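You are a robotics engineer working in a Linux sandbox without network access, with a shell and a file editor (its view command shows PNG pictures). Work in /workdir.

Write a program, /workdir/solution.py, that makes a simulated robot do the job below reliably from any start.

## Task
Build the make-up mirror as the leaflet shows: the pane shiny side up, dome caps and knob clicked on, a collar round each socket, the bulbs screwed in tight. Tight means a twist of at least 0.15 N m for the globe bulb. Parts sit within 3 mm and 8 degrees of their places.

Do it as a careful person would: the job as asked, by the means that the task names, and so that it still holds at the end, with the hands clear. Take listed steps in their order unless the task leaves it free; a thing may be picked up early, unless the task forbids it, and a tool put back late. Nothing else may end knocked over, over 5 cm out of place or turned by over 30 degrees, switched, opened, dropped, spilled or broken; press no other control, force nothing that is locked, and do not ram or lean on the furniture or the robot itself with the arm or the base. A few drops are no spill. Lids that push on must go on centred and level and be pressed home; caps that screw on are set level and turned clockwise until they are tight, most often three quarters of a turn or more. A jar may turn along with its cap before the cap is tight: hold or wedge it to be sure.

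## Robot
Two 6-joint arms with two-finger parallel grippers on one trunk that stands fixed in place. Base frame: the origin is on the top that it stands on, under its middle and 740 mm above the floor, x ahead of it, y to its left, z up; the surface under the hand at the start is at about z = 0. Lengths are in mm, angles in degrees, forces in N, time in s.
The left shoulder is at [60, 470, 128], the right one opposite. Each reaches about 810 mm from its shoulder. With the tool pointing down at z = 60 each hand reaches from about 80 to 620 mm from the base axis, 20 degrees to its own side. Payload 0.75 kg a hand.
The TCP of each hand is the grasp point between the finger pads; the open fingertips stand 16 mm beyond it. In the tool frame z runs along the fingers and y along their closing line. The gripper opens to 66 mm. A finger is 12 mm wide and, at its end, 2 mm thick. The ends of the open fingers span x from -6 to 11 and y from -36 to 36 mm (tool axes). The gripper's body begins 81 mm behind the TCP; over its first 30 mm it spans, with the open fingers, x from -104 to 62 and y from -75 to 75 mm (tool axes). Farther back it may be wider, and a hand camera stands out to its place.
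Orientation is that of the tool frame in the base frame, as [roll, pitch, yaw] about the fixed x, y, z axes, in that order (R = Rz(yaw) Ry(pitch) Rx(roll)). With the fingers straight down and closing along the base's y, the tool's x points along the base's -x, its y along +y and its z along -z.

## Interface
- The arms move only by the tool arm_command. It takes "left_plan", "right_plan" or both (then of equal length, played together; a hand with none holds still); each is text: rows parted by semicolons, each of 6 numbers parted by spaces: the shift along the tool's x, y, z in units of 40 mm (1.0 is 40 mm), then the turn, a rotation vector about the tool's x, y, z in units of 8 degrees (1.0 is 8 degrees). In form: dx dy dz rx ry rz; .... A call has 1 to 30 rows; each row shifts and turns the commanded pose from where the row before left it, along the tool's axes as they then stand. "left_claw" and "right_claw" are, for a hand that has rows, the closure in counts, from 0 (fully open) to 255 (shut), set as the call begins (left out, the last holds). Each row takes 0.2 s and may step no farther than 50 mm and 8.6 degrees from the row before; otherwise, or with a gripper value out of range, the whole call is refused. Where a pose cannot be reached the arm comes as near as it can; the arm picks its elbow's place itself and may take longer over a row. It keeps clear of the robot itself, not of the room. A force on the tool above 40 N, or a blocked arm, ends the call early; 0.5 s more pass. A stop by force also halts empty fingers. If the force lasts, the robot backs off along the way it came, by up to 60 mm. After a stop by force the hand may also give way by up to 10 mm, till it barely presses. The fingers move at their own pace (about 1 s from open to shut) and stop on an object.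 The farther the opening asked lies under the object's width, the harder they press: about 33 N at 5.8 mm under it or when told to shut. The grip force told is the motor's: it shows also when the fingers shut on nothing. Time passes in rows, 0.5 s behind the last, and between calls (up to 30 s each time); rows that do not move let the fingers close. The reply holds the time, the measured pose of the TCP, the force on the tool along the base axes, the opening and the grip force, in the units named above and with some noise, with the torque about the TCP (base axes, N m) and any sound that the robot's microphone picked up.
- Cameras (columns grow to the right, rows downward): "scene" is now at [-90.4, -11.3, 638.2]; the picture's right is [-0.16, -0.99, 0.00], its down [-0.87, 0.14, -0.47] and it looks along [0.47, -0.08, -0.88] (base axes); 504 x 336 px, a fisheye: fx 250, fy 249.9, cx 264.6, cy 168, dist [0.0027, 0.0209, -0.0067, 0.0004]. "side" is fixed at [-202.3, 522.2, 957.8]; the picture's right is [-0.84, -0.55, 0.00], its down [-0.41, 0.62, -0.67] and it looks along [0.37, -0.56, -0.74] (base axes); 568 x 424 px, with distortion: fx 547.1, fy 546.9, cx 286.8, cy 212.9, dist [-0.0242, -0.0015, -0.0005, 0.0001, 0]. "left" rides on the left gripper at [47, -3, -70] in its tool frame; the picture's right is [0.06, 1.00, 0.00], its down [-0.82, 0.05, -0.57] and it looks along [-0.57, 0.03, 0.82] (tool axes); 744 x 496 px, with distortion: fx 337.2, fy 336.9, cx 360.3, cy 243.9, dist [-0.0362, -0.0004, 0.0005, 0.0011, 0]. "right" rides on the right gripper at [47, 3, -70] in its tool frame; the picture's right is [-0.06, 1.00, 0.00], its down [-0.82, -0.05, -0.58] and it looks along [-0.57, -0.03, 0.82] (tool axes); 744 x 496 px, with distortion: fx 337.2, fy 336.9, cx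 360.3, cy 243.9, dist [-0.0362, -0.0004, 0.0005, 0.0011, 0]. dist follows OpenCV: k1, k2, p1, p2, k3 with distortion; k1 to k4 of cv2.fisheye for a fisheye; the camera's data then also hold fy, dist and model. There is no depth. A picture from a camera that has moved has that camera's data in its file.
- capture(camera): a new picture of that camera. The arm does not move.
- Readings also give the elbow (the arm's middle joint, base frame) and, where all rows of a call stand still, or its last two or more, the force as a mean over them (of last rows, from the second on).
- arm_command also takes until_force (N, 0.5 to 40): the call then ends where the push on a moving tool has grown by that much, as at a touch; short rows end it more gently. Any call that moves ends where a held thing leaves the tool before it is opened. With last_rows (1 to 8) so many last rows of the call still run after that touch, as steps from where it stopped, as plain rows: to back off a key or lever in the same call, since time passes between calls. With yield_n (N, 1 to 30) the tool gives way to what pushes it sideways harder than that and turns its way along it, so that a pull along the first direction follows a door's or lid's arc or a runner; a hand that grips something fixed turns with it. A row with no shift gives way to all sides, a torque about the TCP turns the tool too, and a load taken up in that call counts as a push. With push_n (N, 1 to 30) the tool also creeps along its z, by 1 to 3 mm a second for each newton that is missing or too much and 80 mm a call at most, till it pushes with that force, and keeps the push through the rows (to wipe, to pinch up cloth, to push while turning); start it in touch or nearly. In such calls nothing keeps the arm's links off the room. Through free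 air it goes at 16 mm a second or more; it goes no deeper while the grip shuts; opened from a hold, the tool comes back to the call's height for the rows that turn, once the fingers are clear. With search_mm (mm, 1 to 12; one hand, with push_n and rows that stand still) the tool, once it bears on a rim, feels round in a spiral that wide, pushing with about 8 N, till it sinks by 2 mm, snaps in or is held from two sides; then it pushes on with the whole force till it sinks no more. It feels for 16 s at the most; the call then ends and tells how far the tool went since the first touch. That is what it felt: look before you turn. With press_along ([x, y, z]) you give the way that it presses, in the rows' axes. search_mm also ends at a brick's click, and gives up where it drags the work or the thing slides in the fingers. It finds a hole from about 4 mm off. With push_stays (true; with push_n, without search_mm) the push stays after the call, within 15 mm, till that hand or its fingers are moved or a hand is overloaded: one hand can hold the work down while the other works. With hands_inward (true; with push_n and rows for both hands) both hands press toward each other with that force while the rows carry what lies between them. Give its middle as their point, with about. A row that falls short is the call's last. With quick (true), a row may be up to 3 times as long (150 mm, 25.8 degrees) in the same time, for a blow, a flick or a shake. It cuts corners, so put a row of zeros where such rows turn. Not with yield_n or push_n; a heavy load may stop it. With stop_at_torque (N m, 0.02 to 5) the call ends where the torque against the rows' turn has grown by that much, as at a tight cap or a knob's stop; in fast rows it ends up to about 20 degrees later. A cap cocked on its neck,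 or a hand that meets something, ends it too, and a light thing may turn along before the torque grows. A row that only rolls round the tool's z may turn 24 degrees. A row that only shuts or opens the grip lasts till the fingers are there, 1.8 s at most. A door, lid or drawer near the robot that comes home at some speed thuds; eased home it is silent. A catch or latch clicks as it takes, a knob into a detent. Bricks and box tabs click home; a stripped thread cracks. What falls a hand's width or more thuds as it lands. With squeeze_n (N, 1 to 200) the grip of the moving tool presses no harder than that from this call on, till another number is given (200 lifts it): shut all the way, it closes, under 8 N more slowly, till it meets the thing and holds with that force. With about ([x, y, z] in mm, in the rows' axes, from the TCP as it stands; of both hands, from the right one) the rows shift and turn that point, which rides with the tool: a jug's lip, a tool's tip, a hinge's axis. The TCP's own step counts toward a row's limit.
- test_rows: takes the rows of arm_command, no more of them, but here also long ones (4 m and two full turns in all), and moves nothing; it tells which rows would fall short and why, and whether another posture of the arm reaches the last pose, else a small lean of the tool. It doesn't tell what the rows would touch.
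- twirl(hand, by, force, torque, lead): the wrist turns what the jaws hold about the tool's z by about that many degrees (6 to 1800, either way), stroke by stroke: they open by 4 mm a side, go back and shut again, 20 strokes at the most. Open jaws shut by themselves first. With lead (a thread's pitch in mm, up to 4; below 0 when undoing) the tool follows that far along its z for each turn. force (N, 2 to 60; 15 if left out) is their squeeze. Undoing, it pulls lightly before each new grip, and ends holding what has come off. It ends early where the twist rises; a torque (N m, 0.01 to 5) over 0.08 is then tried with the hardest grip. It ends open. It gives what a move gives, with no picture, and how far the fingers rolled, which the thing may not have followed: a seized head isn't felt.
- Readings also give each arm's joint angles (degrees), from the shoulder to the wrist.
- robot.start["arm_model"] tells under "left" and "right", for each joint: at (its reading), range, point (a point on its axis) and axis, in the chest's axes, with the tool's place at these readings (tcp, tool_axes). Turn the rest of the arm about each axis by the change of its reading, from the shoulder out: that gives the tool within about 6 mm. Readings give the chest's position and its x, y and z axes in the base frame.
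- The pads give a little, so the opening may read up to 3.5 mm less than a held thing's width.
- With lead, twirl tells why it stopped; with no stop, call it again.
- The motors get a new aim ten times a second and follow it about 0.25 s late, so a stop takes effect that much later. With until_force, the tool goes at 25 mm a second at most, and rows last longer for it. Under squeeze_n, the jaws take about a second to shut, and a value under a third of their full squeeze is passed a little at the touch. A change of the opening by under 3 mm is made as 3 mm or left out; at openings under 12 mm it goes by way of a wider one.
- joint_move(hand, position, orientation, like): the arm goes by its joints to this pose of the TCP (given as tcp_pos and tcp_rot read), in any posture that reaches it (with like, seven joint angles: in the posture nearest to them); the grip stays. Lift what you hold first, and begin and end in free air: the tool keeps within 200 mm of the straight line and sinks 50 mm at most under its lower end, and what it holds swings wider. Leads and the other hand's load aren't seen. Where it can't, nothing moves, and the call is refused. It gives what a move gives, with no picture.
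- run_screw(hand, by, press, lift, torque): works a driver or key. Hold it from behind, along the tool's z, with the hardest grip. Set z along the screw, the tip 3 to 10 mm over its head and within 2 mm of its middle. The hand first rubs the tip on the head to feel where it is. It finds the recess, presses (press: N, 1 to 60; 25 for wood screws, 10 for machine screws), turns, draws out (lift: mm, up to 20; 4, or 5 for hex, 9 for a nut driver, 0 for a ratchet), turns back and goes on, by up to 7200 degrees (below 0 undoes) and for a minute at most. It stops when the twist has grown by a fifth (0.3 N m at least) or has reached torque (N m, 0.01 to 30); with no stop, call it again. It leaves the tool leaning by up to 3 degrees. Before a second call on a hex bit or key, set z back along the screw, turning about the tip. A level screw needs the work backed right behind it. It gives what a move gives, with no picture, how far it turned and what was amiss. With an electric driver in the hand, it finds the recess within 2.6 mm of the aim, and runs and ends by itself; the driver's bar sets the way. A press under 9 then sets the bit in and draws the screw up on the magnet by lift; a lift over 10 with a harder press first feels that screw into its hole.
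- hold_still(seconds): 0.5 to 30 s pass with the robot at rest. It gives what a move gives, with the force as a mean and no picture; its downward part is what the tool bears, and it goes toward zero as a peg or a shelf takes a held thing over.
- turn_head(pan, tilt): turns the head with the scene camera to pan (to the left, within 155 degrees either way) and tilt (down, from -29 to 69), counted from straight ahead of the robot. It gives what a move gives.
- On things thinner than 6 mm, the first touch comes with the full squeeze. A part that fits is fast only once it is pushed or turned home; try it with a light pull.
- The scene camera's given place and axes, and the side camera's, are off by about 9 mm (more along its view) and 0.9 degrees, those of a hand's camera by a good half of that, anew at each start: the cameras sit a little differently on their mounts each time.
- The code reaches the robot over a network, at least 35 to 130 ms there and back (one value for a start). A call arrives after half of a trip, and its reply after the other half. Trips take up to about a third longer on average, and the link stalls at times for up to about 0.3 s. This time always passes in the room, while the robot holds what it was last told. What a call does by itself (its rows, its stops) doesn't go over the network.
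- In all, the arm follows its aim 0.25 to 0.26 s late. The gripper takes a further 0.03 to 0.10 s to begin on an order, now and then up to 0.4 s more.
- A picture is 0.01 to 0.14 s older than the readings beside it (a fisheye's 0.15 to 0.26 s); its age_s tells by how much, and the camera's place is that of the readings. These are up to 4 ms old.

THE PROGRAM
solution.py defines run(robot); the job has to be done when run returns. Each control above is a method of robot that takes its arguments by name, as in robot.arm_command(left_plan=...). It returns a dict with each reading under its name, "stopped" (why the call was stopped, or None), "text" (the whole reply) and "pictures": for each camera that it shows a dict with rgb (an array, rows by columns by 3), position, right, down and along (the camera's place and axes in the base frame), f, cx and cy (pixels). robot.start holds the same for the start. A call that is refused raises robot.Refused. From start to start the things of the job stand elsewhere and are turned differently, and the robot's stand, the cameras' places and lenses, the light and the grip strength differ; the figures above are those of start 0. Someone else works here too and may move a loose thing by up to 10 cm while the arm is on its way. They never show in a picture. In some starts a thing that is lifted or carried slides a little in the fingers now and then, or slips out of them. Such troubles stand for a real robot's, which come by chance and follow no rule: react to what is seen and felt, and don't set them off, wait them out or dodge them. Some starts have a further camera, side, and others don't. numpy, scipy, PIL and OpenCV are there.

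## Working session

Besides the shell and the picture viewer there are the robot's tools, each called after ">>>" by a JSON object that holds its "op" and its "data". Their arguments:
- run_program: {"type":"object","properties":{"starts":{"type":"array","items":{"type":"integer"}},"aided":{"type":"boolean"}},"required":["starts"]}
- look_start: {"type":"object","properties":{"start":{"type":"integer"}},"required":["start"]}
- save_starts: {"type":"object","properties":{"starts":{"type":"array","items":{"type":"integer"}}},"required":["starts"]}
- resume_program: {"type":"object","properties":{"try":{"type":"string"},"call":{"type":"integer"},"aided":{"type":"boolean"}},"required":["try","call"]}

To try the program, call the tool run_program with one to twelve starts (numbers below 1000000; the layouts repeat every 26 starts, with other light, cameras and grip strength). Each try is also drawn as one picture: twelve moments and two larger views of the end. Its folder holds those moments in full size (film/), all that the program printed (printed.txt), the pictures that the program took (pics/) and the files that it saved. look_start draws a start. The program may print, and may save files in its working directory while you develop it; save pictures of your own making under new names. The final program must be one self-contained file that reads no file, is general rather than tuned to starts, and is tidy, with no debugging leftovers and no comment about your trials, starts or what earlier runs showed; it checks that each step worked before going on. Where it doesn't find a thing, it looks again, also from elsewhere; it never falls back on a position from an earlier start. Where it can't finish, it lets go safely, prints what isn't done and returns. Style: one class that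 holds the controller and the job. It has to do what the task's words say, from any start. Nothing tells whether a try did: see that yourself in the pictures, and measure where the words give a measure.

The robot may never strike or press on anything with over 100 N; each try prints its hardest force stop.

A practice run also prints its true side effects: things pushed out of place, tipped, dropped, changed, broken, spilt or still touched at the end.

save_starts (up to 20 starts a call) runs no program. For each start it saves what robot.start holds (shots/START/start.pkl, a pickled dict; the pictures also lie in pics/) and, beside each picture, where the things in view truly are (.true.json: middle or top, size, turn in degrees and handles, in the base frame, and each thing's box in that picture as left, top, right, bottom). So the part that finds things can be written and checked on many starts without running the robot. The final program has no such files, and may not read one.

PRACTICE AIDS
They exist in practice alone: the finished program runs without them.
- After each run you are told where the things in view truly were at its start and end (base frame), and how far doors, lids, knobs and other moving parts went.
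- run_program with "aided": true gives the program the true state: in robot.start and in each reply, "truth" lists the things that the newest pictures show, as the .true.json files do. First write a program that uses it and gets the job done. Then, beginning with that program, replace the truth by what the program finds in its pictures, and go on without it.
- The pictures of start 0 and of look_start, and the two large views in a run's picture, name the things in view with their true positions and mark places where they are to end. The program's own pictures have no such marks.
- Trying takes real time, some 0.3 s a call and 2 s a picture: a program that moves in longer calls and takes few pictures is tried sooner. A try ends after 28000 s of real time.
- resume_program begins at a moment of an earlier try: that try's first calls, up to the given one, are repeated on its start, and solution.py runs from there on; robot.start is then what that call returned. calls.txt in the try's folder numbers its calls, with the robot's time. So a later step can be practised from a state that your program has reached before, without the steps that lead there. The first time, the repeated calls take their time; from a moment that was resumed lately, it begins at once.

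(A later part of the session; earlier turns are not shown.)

```bash
cd /workdir; cat src/z_job.py src/g_pane.py
```

```text
    # ---- The job ----

    def prepare(self):
        """Find the large things, calibrate both arms and look the table over."""
        for arm in self.arms:
            self.park(arm)
        if not self.left.calibrated:
            self.find_large_things()
        for arm in self.arms:
            if not arm.calibrated:
                self.calibrate(arm)
                if self.rack is not None and arm is self.nearest_arm(self.rack[:3, 3]):
                    self.glance(arm, self.rack[:3, 3], 330)
                self.survey(arm)
                self.park(arm)

    def search(self, places, everywhere):
        """Look for missing parts at these places, and then over the whole table, each time from other sides."""
        turn = (90, -90, 0)[self.searches % 3]
        for place in places:
            arm = self.nearest_arm(place)
            if self.missing():
                self.glance(arm, place, 330, True, turn if everywhere else None)
        for arm in self.arms if everywhere else []:
            self.survey(arm, True, turn)
        self.searches += everywhere

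    def frame_places(self):
        return [self.on_frame((x, 0), BOARD_TOP) for x in (-110, 110)]

    def unfinished(self, kind):
        return len(kind.seats) - sum(part.kind is kind and part.done for part in self.fitted)

    def fit_next(self, kind):
        """Take one step toward fitting all parts of a kind."""
        arm, lay = self.holder(), None
        if arm is None:
            for part in self.fitted:
                if not part.done:
                    return self.finish(part)
            if not self.lying_about(kind) and self.searches < 6:
                self.search(self.frame_places(), True)
            self.look_closer([part for part in self.lying_about(kind)
                              if kind is not BULB and lean_of(part.pose) > 30 and part.doubt > 280])
            plan = self.plan(kind)
            if plan is None:
                self.look_closer(self.lying_about(kind))
                plan = self.plan(kind)
            if plan is None:
                return self.drag_out(self.lying_about(kind))
            arm, lay = plan.grasp.arm, plan.lay
            if not self.pick(plan.grasp):
                return
        arm.held.tries += 1
        place = None if lay or arm.held.tries > 4 else self.insertion(arm, arm.held, arm.held.grip)
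        if place:
            self.insert(arm, place)
        else:
            self.lay_down(arm, lay or self.place_to_lay(arm))

    def finish(self, part):
        if part.kind is BULB:
            return self.screw_in(part)
        point = self.seat_pose(part)[:3, 3]
        arm = self.nearest_arm(point)
        self.park(self.other(arm))
        self.inspect(arm, self.look_at(arm, point, 190, (60, 50, 70, 40)), part)

    def place_to_lay(self, arm):
        held = arm.held
        for lean in self.resting_leans(held.kind, held.grip):
            lay = self.laying_held(arm, self.resting_places(arm, held, lean))
            if lay:
                return lay
        raise RuntimeError("no place is found to lay the %s down" % held.kind.name)

    def put_away(self):
        arm = self.holder()
        if arm.held.kind is None:
            self.return_pane(arm)
        else:
            self.lay_down(arm, self.place_to_lay(arm))

    def recover(self):
        """After a trouble: see what is still held, get clear, find a frame that has moved, look for what is lost."""
        arm = self.busy
        places = [self.tool(arm)[:3, 3]]
        if arm.held and not self.holds(arm):
            places.append(arm.held.origin[:3, 3])
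            arm.held = None
        if places[0][2] < 200:
            self.rise(arm, 40)
        if self.frame_in_doubt:
            self.find_frame_again(self.other(self.holder()) if self.holder() else self.nearest_arm(self.frame[:3, 3]))
        if self.holder() is None and self.right.calibrated:
            self.search([place * (1, 1, 0) for place in places] + self.frame_places(), False)

    def attempt(self, step):
        """Run a step. If it goes wrong, say so and keep later plans away from where the hand was."""
        try:
            step()
            return True
        except (RuntimeError, self.robot.Refused) as trouble:
            print(trouble)
            self.shunned.append(self.tool(self.busy))
            return False

    def persist(self, step, done, tries):
        """Repeat a step until it is done; false if that takes too many tries."""
        for _ in range(tries):
            if not done() and not self.attempt(step):
                self.attempt(self.recover)
        return done()

    def build(self):
        going = self.persist(self.prepare, lambda: self.right.calibrated, 4)
        going = going and self.persist(self.fit_pane, lambda: self.pane_fitted, 14)
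        for kind in KINDS:
            tries = 5 * len(kind.seats) + 12
            going = going and self.persist(partial(self.fit_next, kind), lambda: not self.unfinished(kind), tries)
        self.persist(self.put_away, lambda: self.holder() is None, 3)
        for arm in self.arms:
            self.attempt(lambda: self.park(arm))
        left = ["the pane"] * (not self.pane_fitted) + ["%d %s" % (self.unfinished(kind), kind.name) for kind in KINDS
                                                        if self.unfinished(kind)]
        print("Not fitted: " + ", ".join(left) if left else "The mirror is built.")


def run(robot):
    MirrorBuilder(robot).build()
    # ---- The pane ----

    def find_pane(self):
        """Look at the pane from above and fit its outline."""
        expected = self.pane if self.pane is not None else self.rest
        if expected is None:
            self.find_large_things()
            raise RuntimeError("the pane is not to be seen")
        arm = self.nearest_arm(expected[:3, 3])
        self.park(self.other(arm))
        view = self.look_at(arm, expected[:3, 3], 340)
        self.observe(view)
        around = self.hiding(view, map(block_points, self.frame_blocks()[:1]), 1)
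        rough = search_from_above(around, 1 - 2 * view.masks["green"], REST_TOP + PANE_THICKNESS, PANE_HALF,
                                  bearing(expected[:3, 0]) + np.arange(-45, 45, 5))[0]
        starts = [M @ pose(spin(2, turn)) for M in (expected, lifted(rough, REST_TOP)) for turn in (0, 90)]
        seen = max((fit(view, pane_traces, start, (20, 20, 1, 0, 0, 5), (24, 16, 10, 6, 4, 2, 2)) for start in starts),
                   key=lambda result: result.count)
        if seen.share < 0.6 or seen.whole < 0.4:
            raise RuntimeError("the pane is not where it was")
        self.pane = self.rest = seen.pose

    @staticmethod
    def taking_poses(hold, pane):
        """Before the pane, with a finger under its edge, and with the fingers about to close on the tilted pane."""
        edge = pane @ hold.edge
        before, under = (pane_hold(edge @ shift(x, 0, -5), hold.slew, hold.flip, 24, OPEN_WIDTH) for x in (-45, 0))
        return np.array([before, under, pane_hold(hinged(edge, hold.half + 42, 16), hold.slew, hold.flip)])

    def over_pins(self, hold, height):
        """The pane's pose, tilted, with its far holes this high over the standoffs."""
        seat = self.frame @ pose(spin(2, hold.turn), np.r_[PANE_SEAT, STANDOFF_TOP + height])
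        return hinged(seat @ hold.edge, hold.span, hold.tilt) @ inv(hold.edge)

    def leaving_poses(self, hold):
        """Openings and tool poses that let the pane's near edge slide down the lower finger."""
        edge = self.frame @ pose(spin(2, hold.turn), np.r_[PANE_SEAT, STANDOFF_TOP]) @ hold.edge
        height = min(hold.span * np.sin(np.radians(hold.tilt)), 29)
        return [(width, pane_hold(edge @ shift(x, 0, z), hold.slew, hold.flip, tilt, width, depth))
                for width, x, z, tilt, depth in ((22, 2, height, 30, 28), (42, 1, 16, 42, 24), (42, -26, 16, 42, 24))]

    def carrying_way(self, arm, grip, start, end):
        """Joint angles that take the pane up, across and down, clear of things; None if there is no such way."""
        blocks, inward = self.obstacles(skip="pane"), unit((arm.base - end)[:3, 3] * (1, 1, 0))
        for up, back in itertools.product((35, 20, 60), (0, 30, 60)):
            top = max(start[2, 3], end[2, 3]) + up
            above = [lifted(M, top - M[2, 3]) for M in (start, end)]
            corners = [start, above[0]] + [pose(at=back * inward) @ M for M in above if back] + [above[1], end]
            way = np.vstack([self.line(arm, a, b) for a, b in zip(corners, corners[1:])])
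            if abs(np.diff(way, axis=0)).max() < 20:
                if self.gaps(arm, way[4:], blocks, PANE_THICKNESS, Record(kind=None, grip=grip)).min() > 3:
                    return way
        return None

    def pane_holds(self, slews, places):
        """Ways for a hand to hold the pane by an edge, not far off its balance."""
        holds = []
        for arm, side, along, slew, flip in itertools.product(self.arms, range(4), places, slews, (-1, 1)):
            half = PANE_HALF[side % 2]
            edge = pose(spin(2, 90 * side)) @ shift(-half, along, 0)
            grip = inv(pane_hold(edge, slew, flip))
            off_balance = abs(grip[0, 3] - 4)
            if off_balance <= 45:
                holds.append(Record(arm=arm, edge=edge, half=half, span=2 * half - 19, slew=slew, flip=flip, grip=grip,
                                    cost=off_balance / 12 + abs(slew) / 30, meeting=None))
        return holds

    def taking_holds(self, holds):
        """Those of these holds that lift the pane off its rest; `first` is the tool pose from which it is carried."""
        blocks, ways = self.obstacles(skip="pane"), []
        for hold in holds:
            taking = self.taking_poses(hold, self.pane)
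            ways.append(Record(**vars(hold), first=taking[-1]))
            ways[-1].cost += self.best(hold.arm, taking, blocks, OPEN_WIDTH, up=30).mean()
        return by_cost(ways)

    def setting_holds(self, holds):
        """Those of these holds that lower the pane on the pins; `last` is the tool pose to which it is carried."""
        blocks, ways = self.obstacles(skip="pane"), []
        for hold, turn, tilt in itertools.product(holds, (0, 180), (10, 13, 16)):
            way = Record(**vars(hold), turn=turn, tilt=tilt)
            low, way.last = (self.over_pins(way, height) @ inv(way.grip) for height in (7, 30))
            way.cost += tilt / 3 + self.best(way.arm, low[None], blocks, PANE_THICKNESS, up=30)[0]
            for width, tool in self.leaving_poses(way) if np.isfinite(way.cost) else []:
                way.cost += self.best(way.arm, tool[None], blocks, width, up=15)[0] / 3
            ways.append(way)
        return by_cost(ways)

    def meeting_costs(self, hold, meetings, end):
        """What it costs to hold the pane at each of these poses, on the way from or to the tool pose `end`."""
        arm, tools = hold.arm, meetings @ inv(hold.grip)
        cost = self.best(arm, tools, self.obstacles(skip="pane"), OPEN_WIDTH, (0, 0, -OFF_PANE))
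        return hold.cost + cost + self.effort(self.joints(arm, end), self.joints(arm, tools))

    def handing_plan(self, holds):
        """A hold that lifts the pane, with a meeting at which the other hand takes it by another edge."""
        x, y, yaw = all_of((300, 370, 440), (-100, 0, 100), range(0, 360, 15))
        meetings, balls = pose(spin(2, yaw), np.c_[x, y, 0 * x + 160]), gripper_balls(OPEN_WIDTH)
        givers = self.taking_holds(holds)[:20]
        takers = self.setting_holds([hold for hold in holds if givers and hold.arm is not givers[0].arm])[:60]
        giving = [(hold, self.meeting_costs(hold, meetings, hold.first)) for hold in givers]
        taking = [(hold, self.meeting_costs(hold, meetings, hold.last)) for hold in takers]
        pairs = []
        for (giver, first), (taker, second) in itertools.product(giving, taking):
            apart = carry(giver.grip @ inv(taker.grip), balls[:, :3])[:, None] - balls[:, :3]
            if giver.arm is not taker.arm and (norm(apart, axis=2) - balls[:, 3:] - balls[:, 3]).min() > 70:
                best = (first + second).argmin()
                pairs.append(Record(giver=giver, taker=taker, pose=meetings[best], cost=first[best] + second[best]))
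        for meeting in by_cost(pairs):
            giver, taker = meeting.giver, meeting.taker
            ways = (self.carrying_way(giver.arm, giver.grip, giver.first, meeting.pose @ inv(giver.grip)),
                    self.carrying_way(taker.arm, taker.grip, meeting.pose @ inv(taker.grip), taker.last))
            if all(way is not None for way in ways):
                giver.meeting = meeting
                return giver
        raise RuntimeError("no way is found to take the pane to the frame")

    def pane_plan(self):
        """The hold with which to lift the pane; it changes hands only if no one hand can take it all the way."""
        coarse = self.pane_holds(range(-45, 46, 15), (0, -20, 20, -38, 38))
        for holds in coarse, self.pane_holds(range(-50, 51, 5), range(-48, 49, 8)):
            for hold in self.setting_holds(self.taking_holds(holds)):
                if self.carrying_way(hold.arm, hold.grip, hold.first, hold.last) is not None:
                    return hold
        return self.handing_plan(coarse)

    def take_pane(self, hold):
        arm = hold.arm
        self.park(self.other(arm))
        self.travel(arm, self.joints(arm, lifted(self.taking_poses(hold, self.pane)[0], 30)), OPEN_WIDTH)
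        seen = fit(self.look(arm), pane_traces, self.pane, (3, 3, 2, 0.2, 0.2, 0.7), (14, 8, 4, 2, 2))
        if seen.share < 0.5:
            raise RuntimeError("the pane is not where it was")
        self.pane = self.rest = flat(seen.pose, seen.pose[2, 3])
        before, under, closing = self.taking_poses(hold, self.pane)
        self.settle(arm, before, (0, 0, 0), 3, 1.5)
        self.glide(arm, under, pace=0.25)
        self.settle(arm, closing, (0, 0, 0), 2)
        self.set_fingers(arm, 0, squeeze_n=FULL_SQUEEZE)
        if not self.holds(arm, PANE_THICKNESS):
            self.leave_pane(arm, before, under)
            raise RuntimeError("the fingers did not close on the pane")
        arm.held, self.pane = Record(kind=None, grip=hold.grip, hold=hold, origin=self.pane, tries=0), None

    def carry_pane(self, arm, goal):
        way = self.carrying_way(arm, arm.held.grip, self.tool(arm), goal)
        if way is None:
            raise RuntimeError("there is no free way to carry the pane")
        self.drive(arm, way, pace=0.4)

    def hand_over(self, arm):
        """Hold the pane out level, and let go of it once the other hand has a grip on it."""
        meeting, taker = arm.held.hold.meeting, self.other(arm)
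        self.park(taker)
        self.carry_pane(arm, meeting.pose @ inv(arm.held.grip))
        self.settle(arm, meeting.pose @ inv(arm.held.grip), arm.held.grip[:3, 3], 4)
        if not self.holds(arm):
            raise RuntimeError("the pane has slipped out")
        tool = self.load_pose(arm) @ inv(meeting.taker.grip)
        self.travel(taker, self.joints(taker, tool @ shift(0, 0, -OFF_PANE)), OPEN_WIDTH)
        try:
            self.settle(taker, tool, (0, 0, 0), 1.5)
            self.set_fingers(taker, 0, squeeze_n=FULL_SQUEEZE)
            if not self.holds(taker, PANE_THICKNESS):
                raise RuntimeError("the other hand's fingers did not close on the pane")
        except RuntimeError:
            self.draw_back(taker)
            raise
        taker.held = Record(kind=None, grip=meeting.taker.grip, hold=meeting.taker, origin=self.rest, tries=0)
        arm.held = None
        self.draw_back(arm)
        self.park(arm)

    def draw_back(self, arm):
        self.set_fingers(arm, OPEN_WIDTH)
        self.glide(arm, self.tool(arm) @ shift(0, 0, -OFF_PANE))

    def return_pane(self, arm):
        """Lay the held pane back on its rest."""
        hold = arm.held.hold
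        slid = hold.grip @ inv(arm.held.grip)
        before, under, closing = self.taking_poses(hold, self.rest)
        self.park(self.other(arm))
        self.carry_pane(arm, lifted(closing @ slid, 15))
        self.settle(arm, closing @ slid, (0, 0, 0), 3, 2)
        arm.held, self.pane = None, self.rest
        self.leave_pane(arm, before, under)

    def leave_pane(self, arm, before, under):
        self.set_fingers(arm, OPEN_WIDTH)
        self.glide(arm, under, pace=0.2)
        self.glide(arm, before)
        self.rise(arm, 40)

    def measure_pane(self, arm, view):
        """Find the held pane against the frame in the other hand's view; gives its pose."""
        if not self.holds(arm):
            raise RuntimeError("the pane has slipped out")
        tool, start = self.tool(arm), self.load_pose(arm)
        view = self.hiding(view, [ball(radius, carry(tool, point)) for *point, radius in gripper_balls(arm.width)], 8)
        seen = best_fit([fit(view, pane_traces, start, (8, 8, 4, 0.03, 0.03, 3), reaches, start)
                         for reaches in ((20, 14, 8, 5, 3, 2, 2), (9, 6, 4, 3, 2, 2), (4, 3, 2, 2))])
        if seen.share < 0.45 or seen.whole < 0.3:
            raise RuntimeError("the pane is not seen well in the fingers")
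        outline = carry(seen.pose, np.c_[np.sign(HOLES) * PANE_HALF, np.zeros(4)])
        frame = self.measure_frame(view, [outline])
        arm.held.grip = inv(tool) @ self.frame @ inv(frame) @ seen.pose
        return self.load_pose(arm)

    def set_pane(self, arm):
        """Thread the far holes on their pins while the other hand's camera watches, then let the near edge down."""
        hold, watcher = arm.held.hold, self.other(arm)
        self.carry_pane(arm, self.over_pins(hold, 30) @ inv(arm.held.grip))
        far = HOLES[carry(inv(hold.edge), np.c_[HOLES, np.zeros(4)])[:, 0] > hold.half]
        far = np.c_[far, np.zeros(2)]
        pins = PIN_TOP - STANDOFF_TOP
        view = self.look_at(watcher, carry(self.over_pins(hold, pins), far.mean(0) * 0.5), 300)
        for height in pins + 10, pins + 3, pins + 3, pins + 3, pins + 3:
            off = carry(self.measure_pane(arm, view), far) - carry(self.over_pins(hold, pins + 3), far)
            if norm(off[:, :2], axis=1).max() < 0.9 and abs(off[:, 2]).max() < 2:
                break
            grip = arm.held.grip
            self.settle(arm, self.over_pins(hold, height) @ inv(grip), carry(grip, far.mean(0)), 0.5, 1)
            view = self.look(watcher)
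        for _ in range(2):
            self.glide(arm, self.over_pins(hold, pins - 8) @ inv(arm.held.grip), pace=0.05)
        off = carry(self.measure_pane(arm, self.look(watcher)), far) - carry(self.over_pins(hold, pins), far)
        if norm(off[:, :2], axis=1).max() > 3 or off[:, 2].mean() > -1:
            raise RuntimeError("the pane's holes have missed the pins")
        arm.held, self.pane = None, self.frame @ shift(*PANE_SEAT, STANDOFF_TOP)
        for width, tool in self.leaving_poses(hold):
            self.set_fingers(arm, width)
            self.glide(arm, tool, pace=0.2)
        self.rise(arm, 40)
        self.park(watcher)

    def inspect_pane(self):
        """Look at the pane on the frame; it is fitted if all its holes are down on their studs."""
        arm = self.nearest_arm(self.pane[:3, 3])
        self.park(self.other(arm))
        view = self.look_at(arm, self.on_frame(PANE_SEAT, STANDOFF_TOP), 330, (60, 70, 50, 80, 40))
        seat = self.measure_frame(view) @ shift(*PANE_SEAT, STANDOFF_TOP)
        down = fit(view, pane_traces, seat, (1, 1, 0, 0, 0, 0.5), (5, 3, 2, 2))
        free = best_fit([fit(view, pane_traces, lifted(seat, up), (4, 4, 6, 3, 3, 2), (14, 8, 5, 3, 2, 2))
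                         for up in (0, 7, 14)])
        seen = free if free.count > 1.1 * down.count else down
        if seen.share < 0.55:
            raise RuntimeError("the pane is not seen on the frame")
        holes = np.c_[HOLES, np.zeros(4)]
        if norm(carry(seen.pose, holes) - carry(seat, holes), axis=1).max() > 4:
            raise RuntimeError("the pane is not down on its standoffs")
        self.pane_fitted = True

    def fit_pane(self):
        """Take one step toward fitting the pane."""
        arm = self.holder()
        if arm and arm.held.tries < 5:
            arm.held.tries += 1
            if arm.held.hold.meeting:
                self.hand_over(arm)
            else:
                self.set_pane(arm)
        elif arm:
            self.return_pane(arm)
        elif self.pane is not None and self.pane[2, 3] > STANDOFF_TOP - 5:
            self.inspect_pane()
        else:
            self.find_pane()
            self.take_pane(self.pane_plan())
```

```bash
cd /workdir; sleep 45; ps aux | grep q3.py | head -3; wc -l tmp/q3a.txt; tail -20 tmp/q3a.txt | cut -c1-220; ls -la tmp/q3*
```

```text
agent    16683  0.0  0.0   7696  3208 ?        S    21:22   0:00 timeout 1500 python q3.py 1000 1200
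agent    17120  0.0  0.0   4320  2688 ?        S    21:47   0:00 grep q3.py
178 tmp/q3a.txt
1158 L19 (353,42,-93) pane l14  | l2 l3 l4 l4 | l2 | r1 r2 r3 l4 r7 r13 | r3 r4 r4 r4 r7 r>18(108,-245) r11 5s
1159 L17 (315,1,177) PANEFAIL  | l1 l2 l3 l5 | l2 | r2 r2 r3 r4 r4 r7 | r7 r2 r7/8[110] r8 r> r3 r> r3 6s
1160 L9 (357,-36,-84) pane l15  | l2 l3 l3 l4 | l2 | r1 r1 r2 r4 r5 l6 | r7 r2 r2 r4 r> r3 r> r3 5s
1161 L9 (340,-34,-89) pane l15  | l1 r3 l8 l9 | l2 | r1 r1 r3 r4 r5 r8 | r2 r3 r4 r3 r5 r> r3 2s
1162 L25 (372,72,-94) pane l14  | l1 l2 l3 l4 | l2 | r1 r1 r2 r> l3 r> l3 r> l3 | r> r2 r3 r3 r> r6 r> l5 r> l6 12s
1163 L6 (346,54,-92) pane l14  | l1 l2 l3 l3 | l>19(-12,299) l8 | r1 r1 r4 r9 l> l1 r> l4 | r2 r3 r3 r5 r11 r> l8 13s
1164 L15 (300,22,178) pane l25  | l2 l3 l4 l6 | l2 | r2 r3 r4 r5 r6 r7 | r3 r2 r4/5[160] r5 r> r3 r> r4/7[120] 6s
1165 L13 (304,94,-89) pane l14  | l1 l2 l4 l4 | l1 | r1 r2 r2 r> l6 r> l8 l> l1 | r3 r2 r3 r9 r>20(686,-356) r13 r>50(-11,-134) r>41(130,-160) l> l3 10s
1166 L1 (332,106,180) PANEFAIL  | l1 l2 l3 l3 | l1 | r3 r5 l5 r5 r9 r> l3 | r2/9[110] r2 r3 r7 r9 r> l6 6s
1167 L6 (354,42,-90) pane l14  | l2 l3 l3 l4 | l2 | r1 r2 r2 r7 r> l4 r12 | r2 r2 r2 r3 r7 r> l5 6s
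1168 L9 (349,-38,-84) pane l15  | l2 l2 l3 l4 | r5 | r1 r1 r2 r4 r5 r7 | r2 r2 r3 r3 r4 r5 2s
1169 L23 (351,65,-88) pane l14  | l2 l2 l3 l4 | l2 | r2 r2 r2 r11 r> l3 r> l5 | r2 r2 r2 r4 r8 l> l3 5s
1170 L15 (294,50,-90) pane l16  | l1 l1 l4 r6 | l2 | r1 r2 r2 r7 r8 r>28(3,-154) r14(450,-600) | r2 r> r2 r3 r4 r5 r> r6 10s
1171 L23 (351,52,-87) pane l14  | l2 l3 l4 l6 | l3 | r2 r2 r4 l6 l7 r10 | r3 r2 r4 r5 r> r6 r> l7 7s
1172 L25 (360,56,-0) pane l15  | l1 l1 l3 l3 | l3 | r2 r3 r4 r6 r7 r>19(-14,-190) l6 | r2/5[150] r2/9[100] r2 r3 r3 r10 3s
1173 L5 (302,25,-90) pane l14  | l1 l3 l4 l6 | l3 | r2 r2 r2 r5 r7 r> l5 | r2 r> r2 r3 r3 r4 r> r7 6s
1174 L17 (339,10,-89) pane l14  | l1 l2 l3 l4 | l1 | r1 r1 r1 r4 r6 l13 | r2 r2 r3 r> r3 r> r3 r> r5 10s
1175 L7 (342,45,-88) pane l14  | l1 l2 l2 l4 | l4 | r2 r2 r2 r7 r10 r> l5 | r2 r3 r3 r4 r8 r>18(174,-255) r14 8s
1176 L9 (345,-47,-98) pane l15  | l1 l3 l3 l4 | l2 | r1 r1 r2 r4 r6 r13 | r> r3 r3 r4 r7 r> r3 r> r4 10s
1177 L1 (310,71,1) pane l20  | l1 l1 l3 l3 | l2 | r3 r4 r4 l5 r7 l10 | r2/10[100] r3 r4 r> r3 r> r4 r> l7 9s
-rw-r--r-- 1 agent agent 20098 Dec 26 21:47 tmp/q3a.txt
-rw-r--r-- 1 agent agent  6344 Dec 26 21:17 tmp/q3b.txt
```

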